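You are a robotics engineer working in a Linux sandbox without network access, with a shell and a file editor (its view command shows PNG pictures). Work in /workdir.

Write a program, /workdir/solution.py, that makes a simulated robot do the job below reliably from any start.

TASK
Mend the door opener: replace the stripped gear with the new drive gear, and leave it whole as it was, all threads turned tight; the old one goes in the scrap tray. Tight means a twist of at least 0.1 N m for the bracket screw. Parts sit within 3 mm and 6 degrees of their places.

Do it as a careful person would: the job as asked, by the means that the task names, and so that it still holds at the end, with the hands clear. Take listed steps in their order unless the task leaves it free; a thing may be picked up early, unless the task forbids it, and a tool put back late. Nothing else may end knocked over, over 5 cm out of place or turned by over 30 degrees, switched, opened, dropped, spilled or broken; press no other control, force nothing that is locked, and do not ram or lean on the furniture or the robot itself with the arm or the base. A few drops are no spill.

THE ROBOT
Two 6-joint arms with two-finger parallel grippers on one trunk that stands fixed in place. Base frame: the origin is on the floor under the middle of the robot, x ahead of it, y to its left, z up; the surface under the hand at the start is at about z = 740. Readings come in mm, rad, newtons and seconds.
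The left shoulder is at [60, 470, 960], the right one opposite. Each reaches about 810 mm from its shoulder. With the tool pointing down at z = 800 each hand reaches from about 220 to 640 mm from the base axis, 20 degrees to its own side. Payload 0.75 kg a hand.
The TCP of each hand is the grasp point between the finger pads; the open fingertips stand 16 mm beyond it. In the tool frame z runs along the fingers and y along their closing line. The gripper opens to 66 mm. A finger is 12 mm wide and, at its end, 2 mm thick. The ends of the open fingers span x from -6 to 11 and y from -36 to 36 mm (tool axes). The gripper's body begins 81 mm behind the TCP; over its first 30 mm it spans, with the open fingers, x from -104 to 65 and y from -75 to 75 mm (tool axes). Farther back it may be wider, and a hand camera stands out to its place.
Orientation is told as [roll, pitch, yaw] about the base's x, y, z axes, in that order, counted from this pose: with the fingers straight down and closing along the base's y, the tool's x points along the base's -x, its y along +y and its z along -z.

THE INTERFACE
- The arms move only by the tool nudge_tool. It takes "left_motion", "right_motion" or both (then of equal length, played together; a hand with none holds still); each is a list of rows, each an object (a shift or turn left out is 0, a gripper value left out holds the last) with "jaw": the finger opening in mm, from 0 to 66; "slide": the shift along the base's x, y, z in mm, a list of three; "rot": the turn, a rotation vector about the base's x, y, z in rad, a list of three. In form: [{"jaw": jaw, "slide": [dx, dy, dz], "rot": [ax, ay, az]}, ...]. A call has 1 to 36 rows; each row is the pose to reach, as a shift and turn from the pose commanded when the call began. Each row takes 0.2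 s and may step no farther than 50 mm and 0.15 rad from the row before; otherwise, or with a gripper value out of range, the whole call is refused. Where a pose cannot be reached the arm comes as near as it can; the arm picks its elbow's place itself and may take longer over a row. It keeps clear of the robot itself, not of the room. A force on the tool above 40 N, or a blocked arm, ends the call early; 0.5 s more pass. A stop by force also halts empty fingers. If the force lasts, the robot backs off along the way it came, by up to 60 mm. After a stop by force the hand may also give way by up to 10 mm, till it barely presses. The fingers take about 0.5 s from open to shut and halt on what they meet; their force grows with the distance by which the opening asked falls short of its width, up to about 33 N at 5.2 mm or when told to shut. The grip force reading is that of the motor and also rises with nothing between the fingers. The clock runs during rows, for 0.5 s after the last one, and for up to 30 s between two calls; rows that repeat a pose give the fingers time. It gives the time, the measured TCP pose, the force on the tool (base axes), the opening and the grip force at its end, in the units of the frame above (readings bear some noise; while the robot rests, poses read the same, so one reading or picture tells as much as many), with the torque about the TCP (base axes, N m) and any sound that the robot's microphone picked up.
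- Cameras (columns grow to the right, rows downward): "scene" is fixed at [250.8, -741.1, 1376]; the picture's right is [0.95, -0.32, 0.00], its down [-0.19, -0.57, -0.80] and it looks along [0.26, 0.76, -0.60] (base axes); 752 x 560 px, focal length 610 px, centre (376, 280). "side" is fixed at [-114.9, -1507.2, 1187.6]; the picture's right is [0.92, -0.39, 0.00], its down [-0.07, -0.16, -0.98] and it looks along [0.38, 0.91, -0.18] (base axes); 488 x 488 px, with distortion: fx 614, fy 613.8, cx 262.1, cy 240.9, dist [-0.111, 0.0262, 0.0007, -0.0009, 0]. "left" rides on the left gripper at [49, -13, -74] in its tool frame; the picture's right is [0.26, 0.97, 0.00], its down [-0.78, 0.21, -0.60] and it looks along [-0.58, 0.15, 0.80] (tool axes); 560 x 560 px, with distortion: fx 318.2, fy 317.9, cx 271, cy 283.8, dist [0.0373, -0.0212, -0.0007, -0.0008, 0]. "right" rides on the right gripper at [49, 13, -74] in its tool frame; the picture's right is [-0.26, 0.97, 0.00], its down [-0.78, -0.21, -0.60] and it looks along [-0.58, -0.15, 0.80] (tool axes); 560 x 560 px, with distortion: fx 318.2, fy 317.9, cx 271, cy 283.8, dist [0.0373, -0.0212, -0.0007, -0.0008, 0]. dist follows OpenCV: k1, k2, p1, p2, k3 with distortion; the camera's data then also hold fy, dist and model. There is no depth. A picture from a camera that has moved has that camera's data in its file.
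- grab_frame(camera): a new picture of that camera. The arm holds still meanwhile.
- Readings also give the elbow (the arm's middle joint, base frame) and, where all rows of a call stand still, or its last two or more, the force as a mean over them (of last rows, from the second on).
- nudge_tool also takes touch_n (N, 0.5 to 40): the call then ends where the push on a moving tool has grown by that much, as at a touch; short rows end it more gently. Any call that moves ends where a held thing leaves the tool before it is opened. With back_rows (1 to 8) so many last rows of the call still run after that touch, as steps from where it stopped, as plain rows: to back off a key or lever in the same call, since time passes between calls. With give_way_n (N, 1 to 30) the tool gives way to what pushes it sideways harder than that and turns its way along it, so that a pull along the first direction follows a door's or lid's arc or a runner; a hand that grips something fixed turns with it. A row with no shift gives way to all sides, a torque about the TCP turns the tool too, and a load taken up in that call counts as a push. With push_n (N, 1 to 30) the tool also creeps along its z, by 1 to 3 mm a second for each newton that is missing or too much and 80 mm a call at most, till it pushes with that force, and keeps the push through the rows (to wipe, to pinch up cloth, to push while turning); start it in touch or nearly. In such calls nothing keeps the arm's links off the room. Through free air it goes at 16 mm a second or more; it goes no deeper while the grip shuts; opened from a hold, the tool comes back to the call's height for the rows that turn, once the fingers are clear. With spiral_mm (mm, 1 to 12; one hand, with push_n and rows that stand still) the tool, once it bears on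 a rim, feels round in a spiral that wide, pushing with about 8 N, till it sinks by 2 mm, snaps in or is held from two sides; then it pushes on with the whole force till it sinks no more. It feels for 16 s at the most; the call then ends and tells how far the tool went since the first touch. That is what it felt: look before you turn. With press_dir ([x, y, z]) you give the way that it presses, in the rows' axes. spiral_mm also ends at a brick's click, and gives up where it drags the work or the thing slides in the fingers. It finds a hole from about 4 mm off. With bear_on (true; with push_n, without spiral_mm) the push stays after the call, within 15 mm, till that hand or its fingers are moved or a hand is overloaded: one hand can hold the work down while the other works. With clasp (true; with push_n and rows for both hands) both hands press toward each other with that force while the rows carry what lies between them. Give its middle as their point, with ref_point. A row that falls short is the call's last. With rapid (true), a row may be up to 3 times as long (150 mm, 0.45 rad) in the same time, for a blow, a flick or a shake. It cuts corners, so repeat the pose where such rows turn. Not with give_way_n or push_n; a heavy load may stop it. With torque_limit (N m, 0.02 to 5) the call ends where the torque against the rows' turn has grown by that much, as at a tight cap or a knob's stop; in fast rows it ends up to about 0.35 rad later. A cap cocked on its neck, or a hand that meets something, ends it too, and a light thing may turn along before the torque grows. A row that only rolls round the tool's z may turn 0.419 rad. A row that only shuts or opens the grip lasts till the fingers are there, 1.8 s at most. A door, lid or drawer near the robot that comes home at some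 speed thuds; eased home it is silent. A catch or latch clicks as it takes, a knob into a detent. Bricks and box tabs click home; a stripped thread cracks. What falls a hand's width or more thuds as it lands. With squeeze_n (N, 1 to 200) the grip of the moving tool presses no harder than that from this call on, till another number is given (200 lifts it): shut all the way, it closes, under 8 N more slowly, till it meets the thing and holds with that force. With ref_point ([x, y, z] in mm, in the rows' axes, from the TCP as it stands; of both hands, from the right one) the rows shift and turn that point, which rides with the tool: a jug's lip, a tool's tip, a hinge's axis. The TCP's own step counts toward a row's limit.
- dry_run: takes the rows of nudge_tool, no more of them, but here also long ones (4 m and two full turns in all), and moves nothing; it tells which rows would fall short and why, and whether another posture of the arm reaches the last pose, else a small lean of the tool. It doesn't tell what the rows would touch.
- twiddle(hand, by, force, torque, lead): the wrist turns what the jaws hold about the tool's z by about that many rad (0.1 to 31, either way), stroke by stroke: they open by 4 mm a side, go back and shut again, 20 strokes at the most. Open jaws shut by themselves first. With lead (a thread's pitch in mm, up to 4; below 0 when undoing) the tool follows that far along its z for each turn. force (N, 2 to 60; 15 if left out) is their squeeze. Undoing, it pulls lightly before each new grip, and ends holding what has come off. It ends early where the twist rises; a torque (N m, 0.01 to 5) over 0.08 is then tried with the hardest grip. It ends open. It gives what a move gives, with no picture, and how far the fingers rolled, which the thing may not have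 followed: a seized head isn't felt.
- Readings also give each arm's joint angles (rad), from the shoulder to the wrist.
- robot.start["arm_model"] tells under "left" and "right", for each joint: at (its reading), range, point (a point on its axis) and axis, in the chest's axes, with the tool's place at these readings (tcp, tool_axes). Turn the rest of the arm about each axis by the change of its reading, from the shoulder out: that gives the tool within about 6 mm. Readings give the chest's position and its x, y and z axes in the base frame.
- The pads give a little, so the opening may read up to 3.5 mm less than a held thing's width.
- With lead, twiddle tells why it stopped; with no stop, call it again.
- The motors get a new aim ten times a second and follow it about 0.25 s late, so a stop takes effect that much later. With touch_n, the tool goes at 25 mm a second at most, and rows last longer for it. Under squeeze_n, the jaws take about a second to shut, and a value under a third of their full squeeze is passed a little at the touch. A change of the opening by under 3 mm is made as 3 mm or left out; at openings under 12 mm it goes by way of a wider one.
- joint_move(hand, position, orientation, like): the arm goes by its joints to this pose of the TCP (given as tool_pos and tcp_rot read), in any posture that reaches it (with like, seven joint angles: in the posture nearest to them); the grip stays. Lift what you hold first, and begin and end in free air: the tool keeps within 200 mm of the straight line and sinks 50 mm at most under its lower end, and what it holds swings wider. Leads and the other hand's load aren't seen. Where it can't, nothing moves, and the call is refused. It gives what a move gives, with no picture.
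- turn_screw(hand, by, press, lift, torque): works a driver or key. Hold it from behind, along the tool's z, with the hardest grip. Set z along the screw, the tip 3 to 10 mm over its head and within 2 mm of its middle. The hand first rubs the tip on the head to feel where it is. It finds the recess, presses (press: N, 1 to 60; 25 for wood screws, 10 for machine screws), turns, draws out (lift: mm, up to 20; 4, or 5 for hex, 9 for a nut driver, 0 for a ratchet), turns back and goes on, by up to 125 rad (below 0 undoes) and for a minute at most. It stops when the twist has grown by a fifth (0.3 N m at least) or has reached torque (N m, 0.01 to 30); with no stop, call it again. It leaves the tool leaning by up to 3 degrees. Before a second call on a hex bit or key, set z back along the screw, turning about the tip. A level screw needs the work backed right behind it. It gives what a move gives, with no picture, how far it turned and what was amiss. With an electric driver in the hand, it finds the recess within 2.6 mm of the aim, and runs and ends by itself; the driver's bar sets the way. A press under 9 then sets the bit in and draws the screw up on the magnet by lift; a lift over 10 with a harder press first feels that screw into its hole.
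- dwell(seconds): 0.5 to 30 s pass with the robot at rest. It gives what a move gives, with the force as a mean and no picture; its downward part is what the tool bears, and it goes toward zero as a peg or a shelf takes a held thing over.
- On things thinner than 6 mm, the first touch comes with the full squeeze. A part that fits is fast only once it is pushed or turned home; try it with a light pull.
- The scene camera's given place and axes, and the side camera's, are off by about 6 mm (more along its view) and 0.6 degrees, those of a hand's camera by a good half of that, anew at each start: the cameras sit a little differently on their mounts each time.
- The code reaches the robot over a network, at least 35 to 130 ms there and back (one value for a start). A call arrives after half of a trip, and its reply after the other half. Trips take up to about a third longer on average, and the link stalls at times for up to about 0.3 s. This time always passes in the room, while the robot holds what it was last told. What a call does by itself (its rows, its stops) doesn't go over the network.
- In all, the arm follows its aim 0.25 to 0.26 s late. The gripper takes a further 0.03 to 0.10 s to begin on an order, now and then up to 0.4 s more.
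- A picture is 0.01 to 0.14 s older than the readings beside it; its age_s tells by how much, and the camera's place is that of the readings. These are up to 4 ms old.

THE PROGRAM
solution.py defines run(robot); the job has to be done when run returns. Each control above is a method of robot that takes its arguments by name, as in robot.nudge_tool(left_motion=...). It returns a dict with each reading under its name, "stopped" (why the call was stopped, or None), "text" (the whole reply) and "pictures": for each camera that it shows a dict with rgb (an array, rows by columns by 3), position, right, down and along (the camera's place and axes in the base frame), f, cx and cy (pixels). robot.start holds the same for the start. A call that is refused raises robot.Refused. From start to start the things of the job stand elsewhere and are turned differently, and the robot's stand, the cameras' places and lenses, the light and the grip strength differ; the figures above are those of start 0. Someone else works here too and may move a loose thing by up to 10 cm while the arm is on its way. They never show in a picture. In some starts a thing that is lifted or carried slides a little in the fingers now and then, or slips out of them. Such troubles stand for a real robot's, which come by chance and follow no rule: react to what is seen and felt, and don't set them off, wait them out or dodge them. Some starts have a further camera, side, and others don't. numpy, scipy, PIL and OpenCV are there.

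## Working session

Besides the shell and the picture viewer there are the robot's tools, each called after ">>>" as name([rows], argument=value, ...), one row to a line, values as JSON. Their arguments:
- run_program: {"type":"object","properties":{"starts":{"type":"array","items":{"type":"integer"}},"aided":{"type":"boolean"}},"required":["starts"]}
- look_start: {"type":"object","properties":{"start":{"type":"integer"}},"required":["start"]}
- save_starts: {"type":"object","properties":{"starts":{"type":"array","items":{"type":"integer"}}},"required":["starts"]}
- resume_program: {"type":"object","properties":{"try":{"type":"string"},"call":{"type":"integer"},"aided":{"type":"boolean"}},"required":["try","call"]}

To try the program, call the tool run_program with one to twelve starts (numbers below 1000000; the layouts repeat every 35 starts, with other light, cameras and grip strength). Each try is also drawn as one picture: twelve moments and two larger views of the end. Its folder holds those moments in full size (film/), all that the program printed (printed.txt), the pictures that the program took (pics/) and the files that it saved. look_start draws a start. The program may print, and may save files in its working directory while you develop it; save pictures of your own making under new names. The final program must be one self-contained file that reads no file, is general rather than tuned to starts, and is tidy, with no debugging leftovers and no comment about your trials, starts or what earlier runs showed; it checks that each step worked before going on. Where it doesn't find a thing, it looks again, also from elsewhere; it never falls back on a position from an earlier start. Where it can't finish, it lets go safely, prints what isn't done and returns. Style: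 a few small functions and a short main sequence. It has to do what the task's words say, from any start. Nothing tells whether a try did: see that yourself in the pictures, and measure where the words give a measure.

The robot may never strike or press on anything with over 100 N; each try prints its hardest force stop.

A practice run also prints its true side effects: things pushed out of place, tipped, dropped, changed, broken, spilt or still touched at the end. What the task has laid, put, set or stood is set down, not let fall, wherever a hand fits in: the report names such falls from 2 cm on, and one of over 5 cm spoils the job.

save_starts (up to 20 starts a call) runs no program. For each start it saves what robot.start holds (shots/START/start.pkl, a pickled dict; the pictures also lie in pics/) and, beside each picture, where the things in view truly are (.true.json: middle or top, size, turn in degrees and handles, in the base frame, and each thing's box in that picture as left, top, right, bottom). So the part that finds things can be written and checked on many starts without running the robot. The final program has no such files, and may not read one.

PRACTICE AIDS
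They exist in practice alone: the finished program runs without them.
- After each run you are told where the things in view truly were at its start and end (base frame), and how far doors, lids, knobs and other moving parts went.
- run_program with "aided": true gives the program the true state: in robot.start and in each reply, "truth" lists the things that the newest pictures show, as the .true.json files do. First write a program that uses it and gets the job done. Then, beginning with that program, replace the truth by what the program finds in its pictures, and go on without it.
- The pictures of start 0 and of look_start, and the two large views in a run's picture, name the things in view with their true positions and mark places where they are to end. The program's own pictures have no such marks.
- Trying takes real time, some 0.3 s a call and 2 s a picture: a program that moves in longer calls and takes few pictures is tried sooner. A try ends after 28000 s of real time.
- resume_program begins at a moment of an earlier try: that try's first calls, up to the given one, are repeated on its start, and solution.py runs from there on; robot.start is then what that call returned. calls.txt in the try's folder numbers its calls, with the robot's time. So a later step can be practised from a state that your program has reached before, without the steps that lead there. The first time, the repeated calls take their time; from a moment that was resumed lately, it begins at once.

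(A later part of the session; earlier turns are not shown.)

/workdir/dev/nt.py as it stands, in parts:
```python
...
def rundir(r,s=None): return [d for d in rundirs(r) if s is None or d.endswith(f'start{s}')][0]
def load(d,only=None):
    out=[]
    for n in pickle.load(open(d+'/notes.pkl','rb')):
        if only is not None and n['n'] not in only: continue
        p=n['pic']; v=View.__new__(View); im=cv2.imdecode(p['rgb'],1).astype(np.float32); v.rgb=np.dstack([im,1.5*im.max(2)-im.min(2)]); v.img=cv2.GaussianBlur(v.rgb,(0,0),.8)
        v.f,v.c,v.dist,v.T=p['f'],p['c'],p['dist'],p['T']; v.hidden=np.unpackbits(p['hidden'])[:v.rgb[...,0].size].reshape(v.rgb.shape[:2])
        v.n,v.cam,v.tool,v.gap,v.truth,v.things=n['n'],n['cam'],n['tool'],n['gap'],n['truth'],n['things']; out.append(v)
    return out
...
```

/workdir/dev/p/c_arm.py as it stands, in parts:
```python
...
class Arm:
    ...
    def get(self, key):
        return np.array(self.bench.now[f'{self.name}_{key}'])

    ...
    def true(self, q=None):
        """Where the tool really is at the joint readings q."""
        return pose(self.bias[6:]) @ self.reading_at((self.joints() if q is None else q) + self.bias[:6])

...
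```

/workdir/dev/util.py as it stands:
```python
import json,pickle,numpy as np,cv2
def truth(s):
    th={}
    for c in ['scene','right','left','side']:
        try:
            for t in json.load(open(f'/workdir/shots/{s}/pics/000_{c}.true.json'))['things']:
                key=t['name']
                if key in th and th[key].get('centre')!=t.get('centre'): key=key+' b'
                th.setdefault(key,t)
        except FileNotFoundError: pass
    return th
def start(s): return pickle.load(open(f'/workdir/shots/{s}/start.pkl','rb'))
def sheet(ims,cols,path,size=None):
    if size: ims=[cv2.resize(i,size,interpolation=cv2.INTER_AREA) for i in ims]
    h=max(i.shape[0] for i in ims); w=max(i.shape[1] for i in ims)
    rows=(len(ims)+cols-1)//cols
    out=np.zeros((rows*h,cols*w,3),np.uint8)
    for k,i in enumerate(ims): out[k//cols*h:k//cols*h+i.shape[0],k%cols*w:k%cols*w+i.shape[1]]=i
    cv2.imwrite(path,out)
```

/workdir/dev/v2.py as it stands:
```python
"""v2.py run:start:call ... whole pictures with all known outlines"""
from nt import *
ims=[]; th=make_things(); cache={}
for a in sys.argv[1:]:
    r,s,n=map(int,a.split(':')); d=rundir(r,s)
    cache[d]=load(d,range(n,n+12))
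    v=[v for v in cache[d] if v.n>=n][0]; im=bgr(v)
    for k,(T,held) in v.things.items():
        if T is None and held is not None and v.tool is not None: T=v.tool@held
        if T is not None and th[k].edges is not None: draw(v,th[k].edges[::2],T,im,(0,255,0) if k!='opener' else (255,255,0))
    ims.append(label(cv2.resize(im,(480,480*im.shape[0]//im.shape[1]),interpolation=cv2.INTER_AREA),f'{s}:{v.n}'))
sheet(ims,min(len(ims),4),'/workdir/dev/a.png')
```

>>> run_program(starts=[107,109,120,128,137,143,148,152,154,159,167,173], aided=true)

```text
start 107: the program ran to its end; ended at 1501 s after 898 calls; force stops 0; side effects: none; picture: runs/072_start107/film.png
truly, at the start (base frame, mm): new drive gear middle [603.0, 124.0, 755.0], turned 151.0 degrees; bearing bracket middle [450.0, 60.0, 818.0], turned -90.0 degrees; chain sprocket middle [450.0, 60.0, 833.0], turned -90.0 degrees; bracket screw middle [450.0, 118.0, 811.0], turned -90.0 degrees; bracket screw middle [450.0, 2.0, 811.0], turned -90.0 degrees; shaft cap middle [450.0, 60.0, 851.0], turned -90.0 degrees; stripped gear middle [450.0, 60.0, 789.0], turned -90.0 degrees; scrap tray inside top [627.0, -147.0, 744.0], turned 11.0 degrees; cross screwdriver middle [332.0, -287.0, 848.0], turned -124.0 degrees; screw block middle [346.0, -225.0, 775.0], turned -106.0 degrees
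truly, at the end (base frame, mm): new drive gear middle [450.0, 59.0, 789.0], turned 92.0 degrees; bearing bracket middle [450.0, 61.0, 818.0], turned -89.0 degrees; chain sprocket middle [450.0, 60.0, 833.0], turned -80.0 degrees; bracket screw middle [450.0, 118.0, 811.0], turned -105.0 degrees; bracket screw middle [450.0, 2.0, 811.0], turned -142.0 degrees; shaft cap middle [450.0, 60.0, 851.0], turned -81.0 degrees; stripped gear middle [634.0, -145.0, 759.0], turned -114.0 degrees; scrap tray inside top [627.0, -147.0, 744.0], turned 11.0 degrees; cross screwdriver middle [327.0, -283.0, 848.0], turned -74.0 degrees; screw block middle [346.0, -225.0, 775.0], turned -106.0 degrees
 898  1501 ## end 17 cpu 36.71

start 109: the program ran to its end; ended at 1404 s after 873 calls; force stops 2, the hardest at 42 N; side effects: none; picture: runs/072_start109/film.png
truly, at the start (base frame, mm): new drive gear middle [366.0, 326.0, 755.0], turned 27.0 degrees; bearing bracket middle [350.0, 60.0, 818.0], turned -90.0 degrees; chain sprocket middle [350.0, 60.0, 833.0], turned -90.0 degrees; bracket screw middle [350.0, 118.0, 811.0], turned -90.0 degrees; bracket screw middle [350.0, 2.0, 811.0], turned -90.0 degrees; shaft cap middle [350.0, 60.0, 851.0], turned -90.0 degrees; stripped gear middle [350.0, 60.0, 789.0], turned -90.0 degrees; scrap tray inside top [466.0, -116.0, 744.0], turned 13.0 degrees; cross screwdriver middle [315.0, -286.0, 848.0], turned -118.0 degrees; screw block middle [323.0, -224.0, 775.0], turned -100.0 degrees; scrap tray middle [466.0, -116.0, 754.0], turned -77.0 degrees; leaflet middle [698.0, 137.0, 873.0], turned -90.0 degrees
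truly, at the end (base frame, mm): new drive gear middle [350.0, 60.0, 789.0], turned -24.0 degrees; bearing bracket middle [350.0, 60.0, 818.0], turned -90.0 degrees; chain sprocket middle [350.0, 60.0, 833.0], turned -91.0 degrees; bracket screw middle [350.0, 118.0, 811.0], turned -115.0 degrees; bracket screw middle [350.0, 2.0, 811.0], turned -125.0 degrees; shaft cap middle [350.0, 60.0, 851.0], turned -91.0 degrees; stripped gear middle [468.0, -111.0, 759.0], turned -127.0 degrees; scrap tray inside top [467.0, -116.0, 744.0], turned 13.0 degrees; cross screwdriver middle [309.0, -287.0, 848.0], turned -45.0 degrees; screw block middle [324.0, -224.0, 775.0], turned -100.0 degrees
 873  1404 ## end 17 cpu 38.67

start 120: the program ran to its end; ended at 1460 s after 903 calls; force stops 0; side effects: none; picture: runs/072_start120/film.png
truly, at the start (base frame, mm): new drive gear middle [464.0, 322.0, 755.0], turned -63.0 degrees; bearing bracket middle [400.0, 60.0, 818.0], turned -90.0 degrees; chain sprocket middle [400.0, 60.0, 833.0], turned -90.0 degrees; bracket screw middle [400.0, 118.0, 811.0], turned -90.0 degrees; bracket screw middle [400.0, 2.0, 811.0], turned -90.0 degrees; shaft cap middle [400.0, 60.0, 851.0], turned -90.0 degrees; stripped gear middle [400.0, 60.0, 789.0], turned -90.0 degrees; scrap tray inside top [529.0, -180.0, 744.0], turned 1.0 degrees; cross screwdriver middle [404.0, -317.0, 848.0], turned -94.0 degrees; screw block middle [386.0, -256.0, 775.0], turned -76.0 degrees; scrap tray middle [529.0, -180.0, 754.0], turned -89.0 degrees
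truly, at the end (base frame, mm): new drive gear middle [399.0, 60.0, 789.0], turned -94.0 degrees; bearing bracket middle [400.0, 60.0, 818.0], turned -89.0 degrees; chain sprocket middle [400.0, 60.0, 833.0], turned -87.0 degrees; bracket screw middle [400.0, 118.0, 811.0], turned -167.0 degrees; bracket screw middle [400.0, 2.0, 811.0], turned -132.0 degrees; shaft cap middle [400.0, 60.0, 851.0], turned -87.0 degrees; stripped gear middle [536.0, -179.0, 759.0], turned -98.0 degrees; scrap tray inside top [529.0, -180.0, 744.0], turned 2.0 degrees; cross screwdriver middle [399.0, -320.0, 848.0], turned -23.0 degrees; screw block middle [386.0, -256.0, 775.0], turned -76.0 degrees; scrap tray middle [529.0, -180.0, 754.0], turned -88.0 degrees
 903  1460 ## end 17 cpu 32.62

start 128: the program ran to its end; ended at 1599 s after 940 calls; force stops 1, the hardest at 41 N; side effects: none; picture: runs/072_start128/film.png
truly, at the start (base frame, mm): new drive gear middle [505.0, 149.0, 755.0], turned 157.0 degrees; bearing bracket middle [350.0, -40.0, 818.0], turned -90.0 degrees; chain sprocket middle [350.0, -40.0, 833.0], turned -90.0 degrees; bracket screw middle [350.0, 18.0, 811.0], turned -90.0 degrees; bracket screw middle [350.0, -98.0, 811.0], turned -90.0 degrees; shaft cap middle [350.0, -40.0, 851.0], turned -90.0 degrees; stripped gear middle [350.0, -40.0, 789.0], turned -90.0 degrees; scrap tray inside top [496.0, -286.0, 744.0], turned -14.0 degrees; cross screwdriver middle [325.0, -303.0, 848.0], turned -111.0 degrees; screw block middle [325.0, -240.0, 775.0], turned -93.0 degrees; scrap tray middle [496.0, -286.0, 754.0], turned -104.0 degrees; leaflet middle [709.0, -2.0, 873.0], turned -87.0 degrees
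truly, at the end (base frame, mm): new drive gear middle [350.0, -40.0, 789.0], turned -169.0 degrees; bearing bracket middle [350.0, -41.0, 818.0], turned -90.0 degrees; chain sprocket middle [350.0, -40.0, 833.0], turned -121.0 degrees; bracket screw middle [350.0, 18.0, 811.0], turned -170.0 degrees; bracket screw middle [350.0, -98.0, 811.0], turned -171.0 degrees; shaft cap middle [350.0, -40.0, 851.0], turned -86.0 degrees; stripped gear middle [498.0, -280.0, 759.0], turned -142.0 degrees; scrap tray inside top [496.0, -286.0, 744.0], turned -14.0 degrees; cross screwdriver middle [325.0, -307.0, 848.0], turned -163.0 degrees; screw block middle [325.0, -240.0, 775.0], turned -93.0 degrees; scrap tray middle [496.0, -286.0, 754.0], turned -104.0 degrees
 940  1599 ## end 17 cpu 38.83

start 137: the program ran to its end; ended at 1481 s after 889 calls; force stops 1, the hardest at 40 N; side effects: none; picture: runs/072_start137/film.png
truly, at the start (base frame, mm): new drive gear middle [612.0, 176.0, 755.0], turned 76.0 degrees; bearing bracket middle [450.0, 60.0, 818.0], turned -90.0 degrees; chain sprocket middle [450.0, 60.0, 833.0], turned -90.0 degrees; bracket screw middle [450.0, 118.0, 811.0], turned -90.0 degrees; bracket screw middle [450.0, 2.0, 811.0], turned -90.0 degrees; shaft cap middle [450.0, 60.0, 851.0], turned -90.0 degrees; stripped gear middle [450.0, 60.0, 789.0], turned -90.0 degrees; scrap tray inside top [674.0, -151.0, 744.0], turned -35.0 degrees; cross screwdriver middle [349.0, -235.0, 848.0], turned -121.0 degrees; screw block middle [360.0, -173.0, 775.0], turned -103.0 degrees; scrap tray middle [674.0, -151.0, 754.0], turned -125.0 degrees
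truly, at the end (base frame, mm): new drive gear middle [450.0, 60.0, 789.0], turned 81.0 degrees; bearing bracket middle [450.0, 61.0, 818.0], turned -91.0 degrees; chain sprocket middle [450.0, 60.0, 833.0], turned -84.0 degrees; bracket screw middle [450.0, 118.0, 811.0], turned -118.0 degrees; bracket screw middle [450.0, 2.0, 811.0], turned -109.0 degrees; shaft cap middle [450.0, 60.0, 851.0], turned -84.0 degrees; stripped gear middle [680.0, -151.0, 759.0], turned -107.0 degrees; scrap tray inside top [674.0, -151.0, 744.0], turned -35.0 degrees; cross screwdriver middle [345.0, -232.0, 848.0], turned -87.0 degrees; screw block middle [360.0, -173.0, 775.0], turned -103.0 degrees
 889  1481 ## end 17 cpu 38.11

start 143: the program ran to its end; ended at 2110 s after 1379 calls; force stops 0; side effects: none; picture: runs/072_start143/film.png
truly, at the start (base frame, mm): new drive gear middle [480.0, 429.0, 755.0], turned -46.0 degrees; bearing bracket middle [450.0, 60.0, 818.0], turned -90.0 degrees; chain sprocket middle [450.0, 60.0, 833.0], turned -90.0 degrees; bracket screw middle [450.0, 118.0, 811.0], turned -90.0 degrees; bracket screw middle [450.0, 2.0, 811.0], turned -90.0 degrees; shaft cap middle [450.0, 60.0, 851.0], turned -90.0 degrees; stripped gear middle [450.0, 60.0, 789.0], turned -90.0 degrees; scrap tray inside top [545.0, -194.0, 744.0], turned 16.0 degrees; cross screwdriver middle [352.0, -187.0, 848.0], turned -95.0 degrees; screw block middle [334.0, -126.0, 775.0], turned -77.0 degrees; scrap tray middle [545.0, -194.0, 754.0], turned -74.0 degrees
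truly, at the end (base frame, mm): new drive gear middle [450.0, 60.0, 789.0], turned -131.0 degrees; bearing bracket middle [450.0, 61.0, 818.0], turned -89.0 degrees; chain sprocket middle [307.0, 172.0, 748.0], turned -87.0 degrees; bracket screw middle [450.0, 118.0, 811.0], turned -75.0 degrees; bracket screw middle [450.0, 2.0, 811.0], turned -129.0 degrees; shaft cap middle [312.0, 61.0, 748.0], turned -104.0 degrees; stripped gear middle [546.0, -192.0, 759.0], turned -110.0 degrees; scrap tray inside top [545.0, -194.0, 744.0], turned 16.0 degrees; screw block middle [334.0, -126.0, 775.0], turned -77.0 degrees; cross screwdriver middle [359.0, -14.0, 763.0], turned 106.0 degrees; scrap tray middle [545.0, -194.0, 754.0], turned -74.0 degrees
<run_path>.Failed: the screwdriver was not seen standing in its block
1379  2110 ## FAILED in 12

start 148: the program ran to its end; ended at 1774 s after 1079 calls; force stops 0; side effects: none; picture: runs/072_start148/film.png
truly, at the start (base frame, mm): new drive gear middle [526.0, 341.0, 755.0], turned 95.0 degrees; bearing bracket middle [450.0, 60.0, 818.0], turned -90.0 degrees; chain sprocket middle [450.0, 60.0, 833.0], turned -90.0 degrees; bracket screw middle [450.0, 118.0, 811.0], turned -90.0 degrees; bracket screw middle [450.0, 2.0, 811.0], turned -90.0 degrees; shaft cap middle [450.0, 60.0, 851.0], turned -90.0 degrees; stripped gear middle [450.0, 60.0, 789.0], turned -90.0 degrees; scrap tray inside top [589.0, -158.0, 744.0], turned -20.0 degrees; cross screwdriver middle [340.0, -227.0, 848.0], turned -121.0 degrees; screw block middle [351.0, -165.0, 775.0], turned -103.0 degrees; scrap tray middle [589.0, -158.0, 754.0], turned -110.0 degrees
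truly, at the end (base frame, mm): new drive gear middle [450.0, 60.0, 789.0], turned 48.0 degrees; bearing bracket middle [450.0, 61.0, 818.0], turned -91.0 degrees; chain sprocket middle [450.0, 60.0, 833.0], turned -82.0 degrees; bracket screw middle [450.0, 118.0, 811.0], turned -95.0 degrees; bracket screw middle [450.0, 2.0, 811.0], turned -126.0 degrees; shaft cap middle [450.0, 60.0, 851.0], turned -83.0 degrees; stripped gear middle [597.0, -160.0, 759.0], turned -111.0 degrees; scrap tray inside top [589.0, -158.0, 744.0], turned -20.0 degrees; cross screwdriver middle [334.0, -231.0, 848.0], turned -13.0 degrees; screw block middle [351.0, -165.0, 775.0], turned -103.0 degrees
1079  1774 ## end 17 cpu 37.06

start 152: the program ran to its end; ended at 1519 s after 867 calls; force stops 0; side effects: none; picture: runs/072_start152/film.png
truly, at the start (base frame, mm): new drive gear middle [508.0, 221.0, 755.0], turned 101.0 degrees; bearing bracket middle [350.0, 60.0, 818.0], turned -90.0 degrees; chain sprocket middle [350.0, 60.0, 833.0], turned -90.0 degrees; bracket screw middle [350.0, 118.0, 811.0], turned -90.0 degrees; bracket screw middle [350.0, 2.0, 811.0], turned -90.0 degrees; shaft cap middle [350.0, 60.0, 851.0], turned -90.0 degrees; stripped gear middle [350.0, 60.0, 789.0], turned -90.0 degrees; scrap tray inside top [496.0, -139.0, 744.0], turned -2.0 degrees; cross screwdriver middle [341.0, -289.0, 848.0], turned -120.0 degrees; screw block middle [352.0, -227.0, 775.0], turned -102.0 degrees; scrap tray middle [496.0, -139.0, 754.0], turned -92.0 degrees
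truly, at the end (base frame, mm): new drive gear middle [350.0, 60.0, 789.0], turned 54.0 degrees; bearing bracket middle [350.0, 61.0, 818.0], turned -89.0 degrees; chain sprocket middle [350.0, 60.0, 833.0], turned -90.0 degrees; bracket screw middle [350.0, 118.0, 811.0], turned -131.0 degrees; bracket screw middle [350.0, 2.0, 811.0], turned -128.0 degrees; shaft cap middle [350.0, 60.0, 851.0], turned -89.0 degrees; stripped gear middle [498.0, -137.0, 759.0], turned -95.0 degrees; scrap tray inside top [496.0, -139.0, 744.0], turned -2.0 degrees; cross screwdriver middle [340.0, -287.0, 848.0], turned -107.0 degrees; screw block middle [352.0, -227.0, 775.0], turned -102.0 degrees
 867  1519 ## end 17 cpu 43.66

start 154: the program ran to its end; ended at 793 s after 487 calls; force stops 0; side effects: none; picture: runs/072_start154/film.png
truly, at the start (base frame, mm): new drive gear middle [644.0, 134.0, 755.0], turned 132.0 degrees; bearing bracket middle [450.0, 60.0, 818.0], turned -90.0 degrees; chain sprocket middle [450.0, 60.0, 833.0], turned -90.0 degrees; bracket screw middle [450.0, 118.0, 811.0], turned -90.0 degrees; bracket screw middle [450.0, 2.0, 811.0], turned -90.0 degrees; shaft cap middle [450.0, 60.0, 851.0], turned -90.0 degrees; stripped gear middle [450.0, 60.0, 789.0], turned -90.0 degrees; scrap tray inside top [632.0, -132.0, 744.0], turned -12.0 degrees; cross screwdriver middle [331.0, -310.0, 848.0], turned -109.0 degrees; screw block middle [329.0, -247.0, 775.0], turned -91.0 degrees; scrap tray middle [632.0, -132.0, 754.0], turned -102.0 degrees
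truly, at the end (base frame, mm): new drive gear middle [450.0, 60.0, 789.0], turned 137.0 degrees; bearing bracket middle [339.0, -8.0, 755.0], turned -73.0 degrees; chain sprocket middle [313.0, -26.0, 748.0], turned -107.0 degrees; bracket screw middle [320.0, 46.0, 749.0], turned -81.0 degrees; bracket screw middle [375.0, -52.0, 747.0], turned 98.0 degrees; shaft cap middle [356.0, 65.0, 748.0], turned -122.0 degrees; stripped gear middle [635.0, -129.0, 759.0], turned -110.0 degrees; scrap tray inside top [632.0, -132.0, 744.0], turned -12.0 degrees; cross screwdriver middle [331.0, -310.0, 848.0], turned -109.0 degrees; screw block middle [329.0, -247.0, 775.0], turned -91.0 degrees; scrap tray middle [632.0, -132.0, 754.0], turned -102.0 degrees
<run_path>.Failed: the bracket has moved
 487   792 ## FAILED in 8

start 159: the program ran to its end; ended at 1373 s after 861 calls; force stops 2, the hardest at 45 N; side effects: none; picture: runs/072_start159/film.png
truly, at the start (base frame, mm): new drive gear middle [603.0, 188.0, 755.0], turned 148.0 degrees; bearing bracket middle [450.0, 60.0, 818.0], turned -90.0 degrees; chain sprocket middle [450.0, 60.0, 833.0], turned -90.0 degrees; bracket screw middle [450.0, 118.0, 811.0], turned -90.0 degrees; bracket screw middle [450.0, 2.0, 811.0], turned -90.0 degrees; shaft cap middle [450.0, 60.0, 851.0], turned -90.0 degrees; stripped gear middle [450.0, 60.0, 789.0], turned -90.0 degrees; scrap tray inside top [586.0, -123.0, 744.0], turned -8.0 degrees; cross screwdriver middle [447.0, -215.0, 848.0], turned -94.0 degrees; screw block middle [428.0, -154.0, 775.0], turned -76.0 degrees; scrap tray middle [586.0, -123.0, 754.0], turned -98.0 degrees
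truly, at the end (base frame, mm): new drive gear middle [450.0, 60.0, 789.0], turned 170.0 degrees; bearing bracket middle [450.0, 60.0, 818.0], turned -91.0 degrees; chain sprocket middle [450.0, 60.0, 833.0], turned -80.0 degrees; bracket screw middle [450.0, 118.0, 811.0], turned -105.0 degrees; bracket screw middle [450.0, 2.0, 811.0], turned -113.0 degrees; shaft cap middle [450.0, 60.0, 851.0], turned -88.0 degrees; stripped gear middle [590.0, -124.0, 759.0], turned -149.0 degrees; scrap tray inside top [586.0, -123.0, 744.0], turned -8.0 degrees; cross screwdriver middle [440.0, -218.0, 848.0], turned -21.0 degrees; screw block middle [428.0, -154.0, 775.0], turned -76.0 degrees
 861  1373 ## end 17 cpu 35.93

start 167: the program ran to its end; ended at 103 s after 85 calls; force stops 0; side effects: none; picture: runs/072_start167/film.png
truly, at the start (base frame, mm): new drive gear middle [517.0, -20.0, 755.0], turned 92.0 degrees; bearing bracket middle [350.0, -40.0, 818.0], turned -90.0 degrees; chain sprocket middle [350.0, -40.0, 833.0], turned -90.0 degrees; bracket screw middle [350.0, 18.0, 811.0], turned -90.0 degrees; bracket screw middle [350.0, -98.0, 811.0], turned -90.0 degrees; shaft cap middle [350.0, -40.0, 851.0], turned -90.0 degrees; stripped gear middle [350.0, -40.0, 789.0], turned -90.0 degrees; scrap tray inside top [491.0, -242.0, 744.0], turned 26.0 degrees; cross screwdriver middle [321.0, -385.0, 848.0], turned -118.0 degrees; screw block middle [329.0, -322.0, 775.0], turned -100.0 degrees; scrap tray middle [491.0, -242.0, 754.0], turned -64.0 degrees
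truly, at the end (base frame, mm): new drive gear middle [517.0, -20.0, 755.0], turned 92.0 degrees; bearing bracket middle [350.0, -40.0, 818.0], turned -90.0 degrees; chain sprocket middle [350.0, -40.0, 833.0], turned -90.0 degrees; bracket screw middle [350.0, 18.0, 811.0], turned -90.0 degrees; bracket screw middle [350.0, -98.0, 811.0], turned -90.0 degrees; shaft cap middle [350.0, -40.0, 851.0], turned -90.0 degrees; stripped gear middle [350.0, -40.0, 789.0], turned -90.0 degrees; scrap tray inside top [491.0, -242.0, 744.0], turned 26.0 degrees; cross screwdriver middle [321.0, -385.0, 848.0], turned -118.0 degrees; screw block middle [329.0, -322.0, 775.0], turned -100.0 degrees; scrap tray middle [491.0, -242.0, 754.0], turned -64.0 degrees
<run_path>.Failed: the new gear was not found
  85   102 ## FAILED in 0

start 173: the program ran to its end; ended at 1649 s after 1059 calls; force stops 1, the hardest at 40 N; side effects: none; picture: runs/072_start173/film.png
truly, at the start (base frame, mm): new drive gear middle [669.0, 333.0, 755.0], turned -54.0 degrees; bearing bracket middle [450.0, 60.0, 818.0], turned -90.0 degrees; chain sprocket middle [450.0, 60.0, 833.0], turned -90.0 degrees; bracket screw middle [450.0, 118.0, 811.0], turned -90.0 degrees; bracket screw middle [450.0, 2.0, 811.0], turned -90.0 degrees; shaft cap middle [450.0, 60.0, 851.0], turned -90.0 degrees; stripped gear middle [450.0, 60.0, 789.0], turned -90.0 degrees; scrap tray inside top [526.0, -141.0, 744.0], turned -33.0 degrees; cross screwdriver middle [385.0, -234.0, 848.0], turned -76.0 degrees; screw block middle [349.0, -182.0, 775.0], turned -58.0 degrees; scrap tray middle [526.0, -141.0, 754.0], turned -123.0 degrees
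truly, at the end (base frame, mm): new drive gear middle [450.0, 60.0, 789.0], turned -92.0 degrees; bearing bracket middle [450.0, 60.0, 818.0], turned -91.0 degrees; chain sprocket middle [450.0, 60.0, 833.0], turned -83.0 degrees; bracket screw middle [450.0, 118.0, 811.0], turned -147.0 degrees; bracket screw middle [450.0, 2.0, 811.0], turned -141.0 degrees; shaft cap middle [450.0, 60.0, 851.0], turned -82.0 degrees; stripped gear middle [536.0, -141.0, 759.0], turned -98.0 degrees; scrap tray inside top [526.0, -141.0, 744.0], turned -33.0 degrees; cross screwdriver middle [380.0, -233.0, 848.0], turned -39.0 degrees; screw block middle [349.0, -182.0, 775.0], turned -58.0 degrees
1059  1649 ## end 17 cpu 45.63
```

```bash
cd /workdir/dev; python3 sm.py 72; grep -h "block \[" ../runs/072_*/say.txt | grep -v "find\|\*" | awk '{printf "%s ", $NF}'
```

```text
072_start107 ## end 17 rocks 8:1 sweeps 2
    [8] 428 SLIP; [8] 429 the left arm was stopped on its way; [11] 704 STOP True [ 412.49 -393.36 920.85] 63.8
072_start109 ## end 17 rocks  sweeps 2
    [9] 555 FORCE; [10] 674 FORCE
072_start120 ## end 17 rocks 6:2 sweeps 3
072_start128 ## end 17 rocks  sweeps 3
    [10] 697 FORCE; [13] 821 the tip of the screwdriver was not seen
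072_start137 ## end 17 rocks 5:2 6:7 sweeps 2
    [10] 677 FORCE
072_start143 ## FAILED in rocks  sweeps 16
    [12] 1335 the screwdriver is not in the hand; [12] 1344 the screwdriver was not seen standing in its block x6; [12]  Failed: the screwdriver was not seen standing in its block
072_start148 ## end 17 rocks 5:1 sweeps 7
    [5] 297 SLIP; [5] 298 the bracket is not in the hand
072_start152 ## end 17 rocks  sweeps 2
072_start154 ## FAILED in rocks 6:1 sweeps 0
    [8] 439 SLIP; [8] 440 the left arm was stopped on its way; [8] 452 the bracket has moved x6; [8]  Failed: the bracket has moved
072_start159 ## end 17 rocks 5:1 sweeps 2
    [3] 186 FORCE; [9] 567 FORCE
072_start167 ## FAILED in rocks  sweeps 0
    [0]  Failed: the new gear was not found
072_start173 ## end 17 rocks 6:6 sweeps 3
    [10] 796 FORCE
0.91 0.59 0.87 0.90 0.63 0.89 0.90 0.63 0.87 0.90 0.99 0.87 0.89 0.51 0.87 0.90 0.98 0.98 0.98 0.98 0.98 0.98 0.90 0.59 0.89 0.90 0.62 0.90 0.88 0.57 0.86 0.88 0.64 0.88 
```

```bash
cd /workdir/dev; grep "find" ../runs/072_start167/say.txt | sed 's/  */ /g' | tr '\n' ';' | cut -c1-1500; echo; python3 - <<'E'
from nt import *
vs=load(rundir(72,167)); print([(v.n,v.cam) for v in vs])
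E
python3 v2.py 72:167:20 72:167:25 72:167:30 72:167:34 72:167:40 72:167:46 72:167:52 72:167:58
```

```text
 0 0 ## 0 find the things; 12 16 find opener [362.96 -39.35 739.02] 0.93; 19 30 find screwdriver block None 0.00; 19 30 find screwdriver block None 0.00; 19 30 find screwdriver block None 0.00; 19 30 find screwdriver block [ 339.56 -322.89 738.59] 0.86; 19 30 find scrap tray [ 509.29 -219.53 745.64] 0.24; 19 30 find scrap tray None 0.00; 19 30 find scrap tray [ 503.48 -242.91 744.15] 0.75; 19 30 find new gear [453.16 145.64 739.8 ] 0.19; 19 30 find new gear [457.85 132.42 739.39] 0.30; 19 30 find new gear [446.97 145.86 739.02] 0.47; 19 30 find new gear [447.32 145.78 738.76] 0.51; 21 32 find new gear [448.04 143.94 739.07] 0.31; 25 40 find new gear [450.18 106.73 738.61] 0.25; 27 42 find new gear [447.45 147.6 739.18] 0.39; 30 45 find new gear None 0.00; 32 46 find new gear [446.92 146.16 739.16] 0.48; 36 54 find new gear None 0.00; 38 55 find new gear [447.18 145.72 738.82] 0.49; 41 59 find new gear None 0.00; 43 60 find new gear [576.29 2.06 739.99] 0.18; 47 66 find new gear None 0.00; 49 67 find new gear [447.31 145.87 738.86] 0.49; 52 71 find new gear None 0.00; 54 72 find new gear [447.25 145.8 738.88] 0.47; 57 74 find new gear None 0.00; 59 76 find new gear [447.23 145.79 738.84] 0.47; 62 79 find new gear None 0.00; 64 81 find new gear [447.19 145.75 738.86] 0.47; 67 84 find new gear None 0.00; 69 86 find new gear [447.39 145.65 738.74] 0.49; 72 89 find new gear None 0.00; 74 90 find new gear [447.11 145.78 738.9 ] 0.47; 78 96 find new gear None 0.00; 80 98 find new ge

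[(12, 'scene'), (15, 'left'), (19, 'right'), (21, 'scene'), (25, 'left'), (27, 'scene'), (30, 'left'), (32, 'scene'), (36, 'right'), (38, 'scene'), (41, 'right'), (43, 'scene'), (47, 'left'), (49, 'scene'), (52, 'left'), (54, 'scene'), (57, 'right'), (59, 'scene'), (62, 'right'), (64, 'scene'), (67, 'left'), (69, 'scene'), (72, 'left'), (74, 'scene'), (78, 'right'), (80, 'scene'), (83, 'right'), (85, 'scene')]
```

View /workdir/dev/a.png

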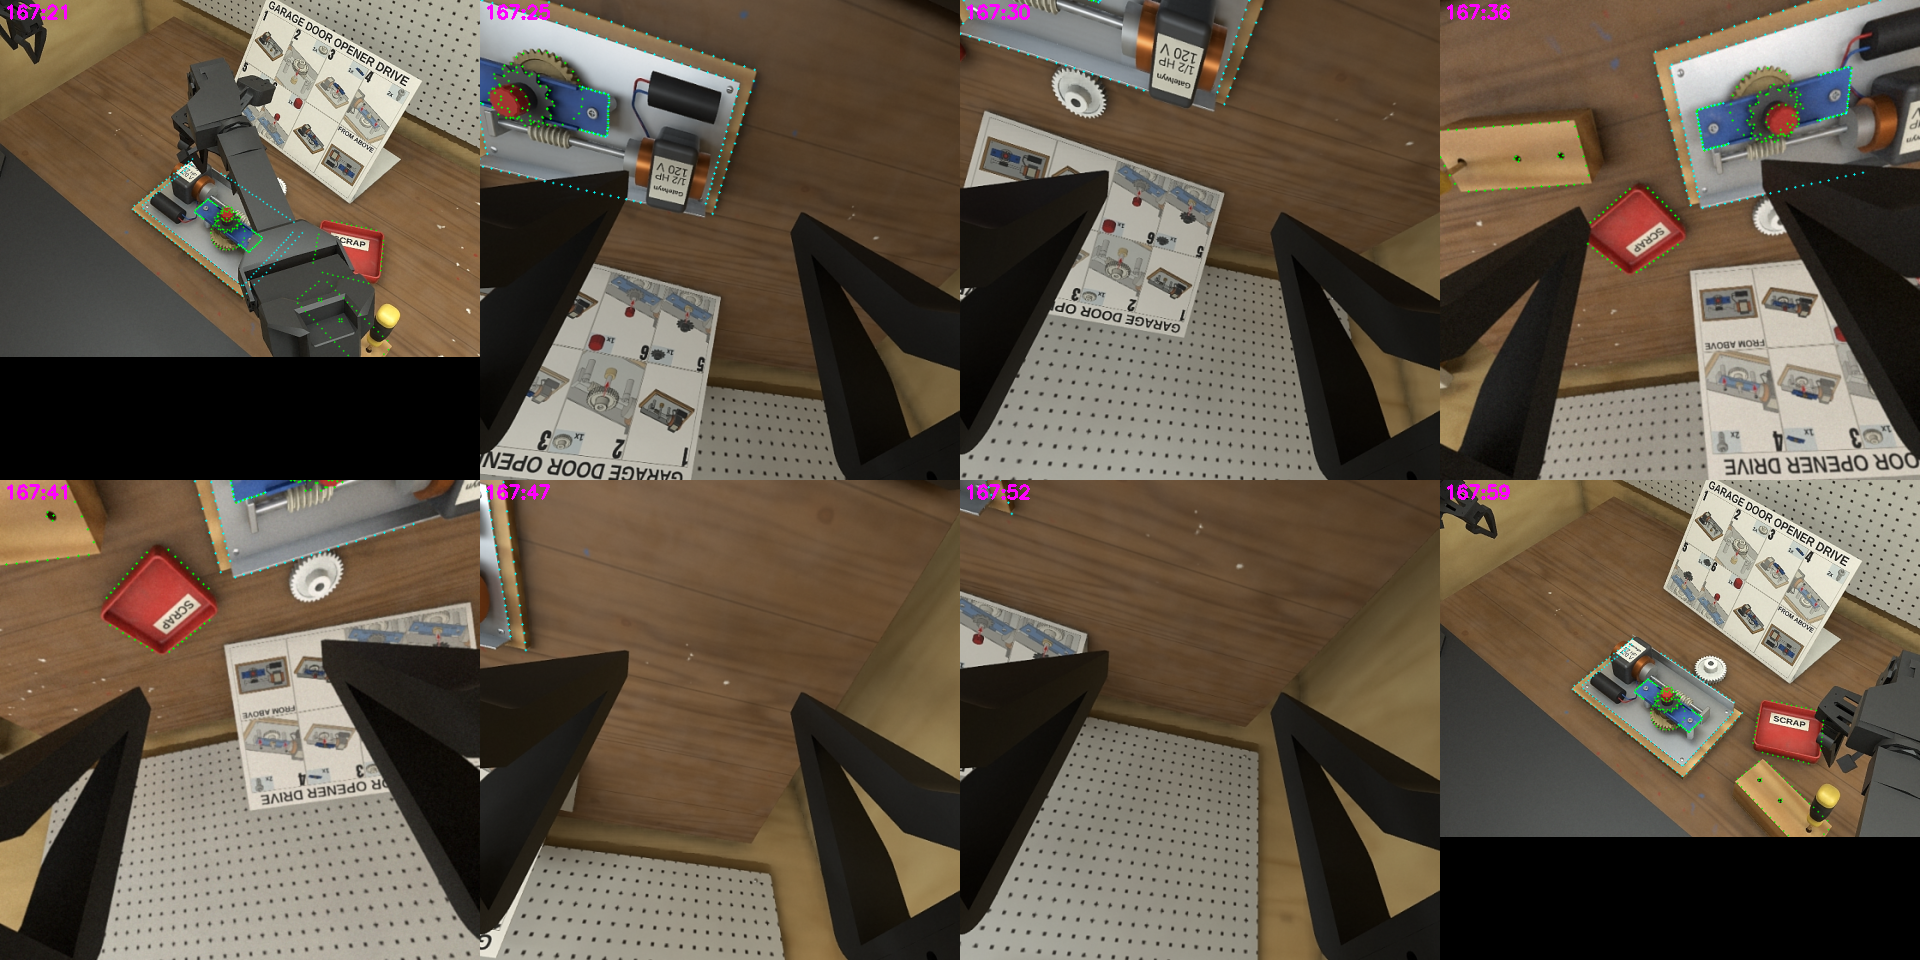

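>>> save_starts(starts=[202,237,272,307,342,377,412,447,167,200,201,203,204,205,206,207,208,209,210,211])

```text
shots/202: start.pkl, pics/000_scene.true.json, pics/000_right.true.json, pics/000_left.true.json, pics/000_side.true.json
shots/237: start.pkl, pics/000_scene.true.json, pics/000_right.true.json, pics/000_left.true.json, pics/000_side.true.json
shots/272: start.pkl, pics/000_scene.true.json, pics/000_right.true.json, pics/000_left.true.json, pics/000_side.true.json
shots/307: start.pkl, pics/000_scene.true.json, pics/000_right.true.json, pics/000_left.true.json, pics/000_side.true.json
shots/342: start.pkl, pics/000_scene.true.json, pics/000_right.true.json, pics/000_left.true.json, pics/000_side.true.json
shots/377: start.pkl, pics/000_scene.true.json, pics/000_right.true.json, pics/000_left.true.json, pics/000_side.true.json
shots/412: start.pkl, pics/000_scene.true.json, pics/000_right.true.json, pics/000_left.true.json, pics/000_side.true.json
shots/447: start.pkl, pics/000_scene.true.json, pics/000_right.true.json, pics/000_left.true.json, pics/000_side.true.json
shots/167: start.pkl, pics/000_scene.true.json, pics/000_right.true.json, pics/000_left.true.json, pics/000_side.true.json
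shots/200: start.pkl, pics/000_scene.true.json, pics/000_right.true.json, pics/000_left.true.json, pics/000_side.true.json
shots/201: start.pkl, pics/000_scene.true.json, pics/000_right.true.json, pics/000_left.true.json, pics/000_side.true.json
shots/203: start.pkl, pics/000_scene.true.json, pics/000_right.true.json, pics/000_left.true.json, pics/000_side.true.json
shots/204: start.pkl, pics/000_scene.true.json, pics/000_right.true.json, pics/000_left.true.json, pics/000_side.true.json
shots/205: start.pkl, pics/000_scene.true.json, pics/000_right.true.json, pics/000_left.true.json, pics/000_side.true.json
shots/206: start.pkl, pics/000_scene.true.json, pics/000_right.true.json, pics/000_left.true.json, pics/000_side.true.json
shots/207: start.pkl, pics/000_scene.true.json, pics/000_right.true.json, pics/000_left.true.json, pics/000_side.true.json
shots/208: start.pkl, pics/000_scene.true.json, pics/000_right.true.json, pics/000_left.true.json, pics/000_side.true.json
shots/209: start.pkl, pics/000_scene.true.json, pics/000_right.true.json, pics/000_left.true.json, pics/000_side.true.json
shots/210: start.pkl, pics/000_scene.true.json, pics/000_right.true.json, pics/000_left.true.json, pics/000_side.true.json
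shots/211: start.pkl, pics/000_scene.true.json, pics/000_right.true.json, pics/000_left.true.json, pics/000_side.true.json
```

>>> save_starts(starts=[212,213,214,215,216,217,218,219,220,221,222,223,224,225,226,227,228,229,230,231])

```text
shots/212: start.pkl, pics/000_scene.true.json, pics/000_right.true.json, pics/000_left.true.json, pics/000_side.true.json
shots/213: start.pkl, pics/000_scene.true.json, pics/000_right.true.json, pics/000_left.true.json, pics/000_side.true.json
shots/214: start.pkl, pics/000_scene.true.json, pics/000_right.true.json, pics/000_left.true.json, pics/000_side.true.json
shots/215: start.pkl, pics/000_scene.true.json, pics/000_right.true.json, pics/000_left.true.json, pics/000_side.true.json
shots/216: start.pkl, pics/000_scene.true.json, pics/000_right.true.json, pics/000_left.true.json, pics/000_side.true.json
shots/217: start.pkl, pics/000_scene.true.json, pics/000_right.true.json, pics/000_left.true.json, pics/000_side.true.json
shots/218: start.pkl, pics/000_scene.true.json, pics/000_right.true.json, pics/000_left.true.json, pics/000_side.true.json
shots/219: start.pkl, pics/000_scene.true.json, pics/000_right.true.json, pics/000_left.true.json, pics/000_side.true.json
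shots/220: start.pkl, pics/000_scene.true.json, pics/000_right.true.json, pics/000_left.true.json, pics/000_side.true.json
shots/221: start.pkl, pics/000_scene.true.json, pics/000_right.true.json, pics/000_left.true.json, pics/000_side.true.json
shots/222: start.pkl, pics/000_scene.true.json, pics/000_right.true.json, pics/000_left.true.json, pics/000_side.true.json
shots/223: start.pkl, pics/000_scene.true.json, pics/000_right.true.json, pics/000_left.true.json, pics/000_side.true.json
shots/224: start.pkl, pics/000_scene.true.json, pics/000_right.true.json, pics/000_left.true.json, pics/000_side.true.json
shots/225: start.pkl, pics/000_scene.true.json, pics/000_right.true.json, pics/000_left.true.json, pics/000_side.true.json
shots/226: start.pkl, pics/000_scene.true.json, pics/000_right.true.json, pics/000_left.true.json, pics/000_side.true.json
shots/227: start.pkl, pics/000_scene.true.json, pics/000_right.true.json, pics/000_left.true.json, pics/000_side.true.json
shots/228: start.pkl, pics/000_scene.true.json, pics/000_right.true.json, pics/000_left.true.json, pics/000_side.true.json
shots/229: start.pkl, pics/000_scene.true.json, pics/000_right.true.json, pics/000_left.true.json, pics/000_side.true.json
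shots/230: start.pkl, pics/000_scene.true.json, pics/000_right.true.json, pics/000_left.true.json, pics/000_side.true.json
shots/231: start.pkl, pics/000_scene.true.json, pics/000_right.true.json, pics/000_left.true.json, pics/000_side.true.json
```

>>> save_starts(starts=[232,233,234,235,236,238,239,240,241,242,243,244,245,246,247,248,249,250,251,252])

```text
shots/232: start.pkl, pics/000_scene.true.json, pics/000_right.true.json, pics/000_left.true.json, pics/000_side.true.json
shots/233: start.pkl, pics/000_scene.true.json, pics/000_right.true.json, pics/000_left.true.json, pics/000_side.true.json
shots/234: start.pkl, pics/000_scene.true.json, pics/000_right.true.json, pics/000_left.true.json, pics/000_side.true.json
shots/235: start.pkl, pics/000_scene.true.json, pics/000_right.true.json, pics/000_left.true.json, pics/000_side.true.json
shots/236: start.pkl, pics/000_scene.true.json, pics/000_right.true.json, pics/000_left.true.json, pics/000_side.true.json
shots/238: start.pkl, pics/000_scene.true.json, pics/000_right.true.json, pics/000_left.true.json, pics/000_side.true.json
shots/239: start.pkl, pics/000_scene.true.json, pics/000_right.true.json, pics/000_left.true.json, pics/000_side.true.json
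shots/240: start.pkl, pics/000_scene.true.json, pics/000_right.true.json, pics/000_left.true.json, pics/000_side.true.json
shots/241: start.pkl, pics/000_scene.true.json, pics/000_right.true.json, pics/000_left.true.json, pics/000_side.true.json
shots/242: start.pkl, pics/000_scene.true.json, pics/000_right.true.json, pics/000_left.true.json, pics/000_side.true.json
shots/243: start.pkl, pics/000_scene.true.json, pics/000_right.true.json, pics/000_left.true.json, pics/000_side.true.json
shots/244: start.pkl, pics/000_scene.true.json, pics/000_right.true.json, pics/000_left.true.json, pics/000_side.true.json
shots/245: start.pkl, pics/000_scene.true.json, pics/000_right.true.json, pics/000_left.true.json, pics/000_side.true.json
shots/246: start.pkl, pics/000_scene.true.json, pics/000_right.true.json, pics/000_left.true.json, pics/000_side.true.json
shots/247: start.pkl, pics/000_scene.true.json, pics/000_right.true.json, pics/000_left.true.json, pics/000_side.true.json
shots/248: start.pkl, pics/000_scene.true.json, pics/000_right.true.json, pics/000_left.true.json, pics/000_side.true.json
shots/249: start.pkl, pics/000_scene.true.json, pics/000_right.true.json, pics/000_left.true.json, pics/000_side.true.json
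shots/250: start.pkl, pics/000_scene.true.json, pics/000_right.true.json, pics/000_left.true.json, pics/000_side.true.json
shots/251: start.pkl, pics/000_scene.true.json, pics/000_right.true.json, pics/000_left.true.json, pics/000_side.true.json
shots/252: start.pkl, pics/000_scene.true.json, pics/000_right.true.json, pics/000_left.true.json, pics/000_side.true.json
```

```bash
cd /workdir/dev; cat util.py; python3 - <<'E'
from util import *
import json,glob
for s in (27,167,202,237,272,307,342,377,412,447,0,210,245):
    T={}
    for f in glob.glob(f'/workdir/shots/{s}/pics/*.true.json')+glob.glob(f'/workdir/shots/{s}/*.true.json'):
        j=json.load(open(f)); j=j if isinstance(j,list) else j.get('things',j)
        for t in j: T[t['name']]=t.get('centre')
    print(s,T.get('new drive gear'),T.get('scrap tray'),T.get('screw block'),T.get('leaflet'))
E
```

```text
import json,pickle,numpy as np,cv2
def truth(s):
    th={}
    for c in ['scene','right','left','side']:
        try:
            for t in json.load(open(f'/workdir/shots/{s}/pics/000_{c}.true.json'))['things']:
                key=t['name']
                if key in th and th[key].get('centre')!=t.get('centre'): key=key+' b'
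                th.setdefault(key,t)
        except FileNotFoundError: pass
    return th
def start(s): return pickle.load(open(f'/workdir/shots/{s}/start.pkl','rb'))
def sheet(ims,cols,path,size=None):
    if size: ims=[cv2.resize(i,size,interpolation=cv2.INTER_AREA) for i in ims]
    h=max(i.shape[0] for i in ims); w=max(i.shape[1] for i in ims)
    rows=(len(ims)+cols-1)//cols
    out=np.zeros((rows*h,cols*w,3),np.uint8)
    for k,i in enumerate(ims): out[k//cols*h:k//cols*h+i.shape[0],k%cols*w:k%cols*w+i.shape[1]]=i
    cv2.imwrite(path,out)
27 [517.0, -20.0, 755.0] [491.0, -242.0, 754.0] [329.0, -322.0, 775.0] [721.0, 22.0, 873.0]
167 [517.0, -20.0, 755.0] [491.0, -242.0, 754.0] [329.0, -322.0, 775.0] None
202 [517.0, -20.0, 755.0] [491.0, -242.0, 754.0] [329.0, -322.0, 775.0] None
237 [517.0, -20.0, 755.0] [491.0, -242.0, 754.0] [329.0, -322.0, 775.0] [721.0, 22.0, 873.0]
272 [517.0, -20.0, 755.0] [491.0, -242.0, 754.0] [329.0, -322.0, 775.0] [721.0, 22.0, 873.0]
307 [517.0, -20.0, 755.0] [491.0, -242.0, 754.0] [329.0, -322.0, 775.0] [721.0, 22.0, 873.0]
342 [517.0, -20.0, 755.0] [491.0, -242.0, 754.0] [329.0, -322.0, 775.0] [721.0, 22.0, 873.0]
377 [517.0, -20.0, 755.0] [491.0, -242.0, 754.0] [329.0, -322.0, 775.0] None
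412 [517.0, -20.0, 755.0] [491.0, -242.0, 754.0] [329.0, -322.0, 775.0] None
447 [517.0, -20.0, 755.0] [491.0, -242.0, 754.0] [329.0, -322.0, 775.0] [721.0, 22.0, 873.0]
0 [483.0, 324.0, 755.0] [547.0, -323.0, 754.0] [408.0, -278.0, 775.0] None
210 [483.0, 324.0, 755.0] [547.0, -323.0, 754.0] [408.0, -278.0, 775.0] None
245 [483.0, 324.0, 755.0] None [408.0, -278.0, 775.0] None
```

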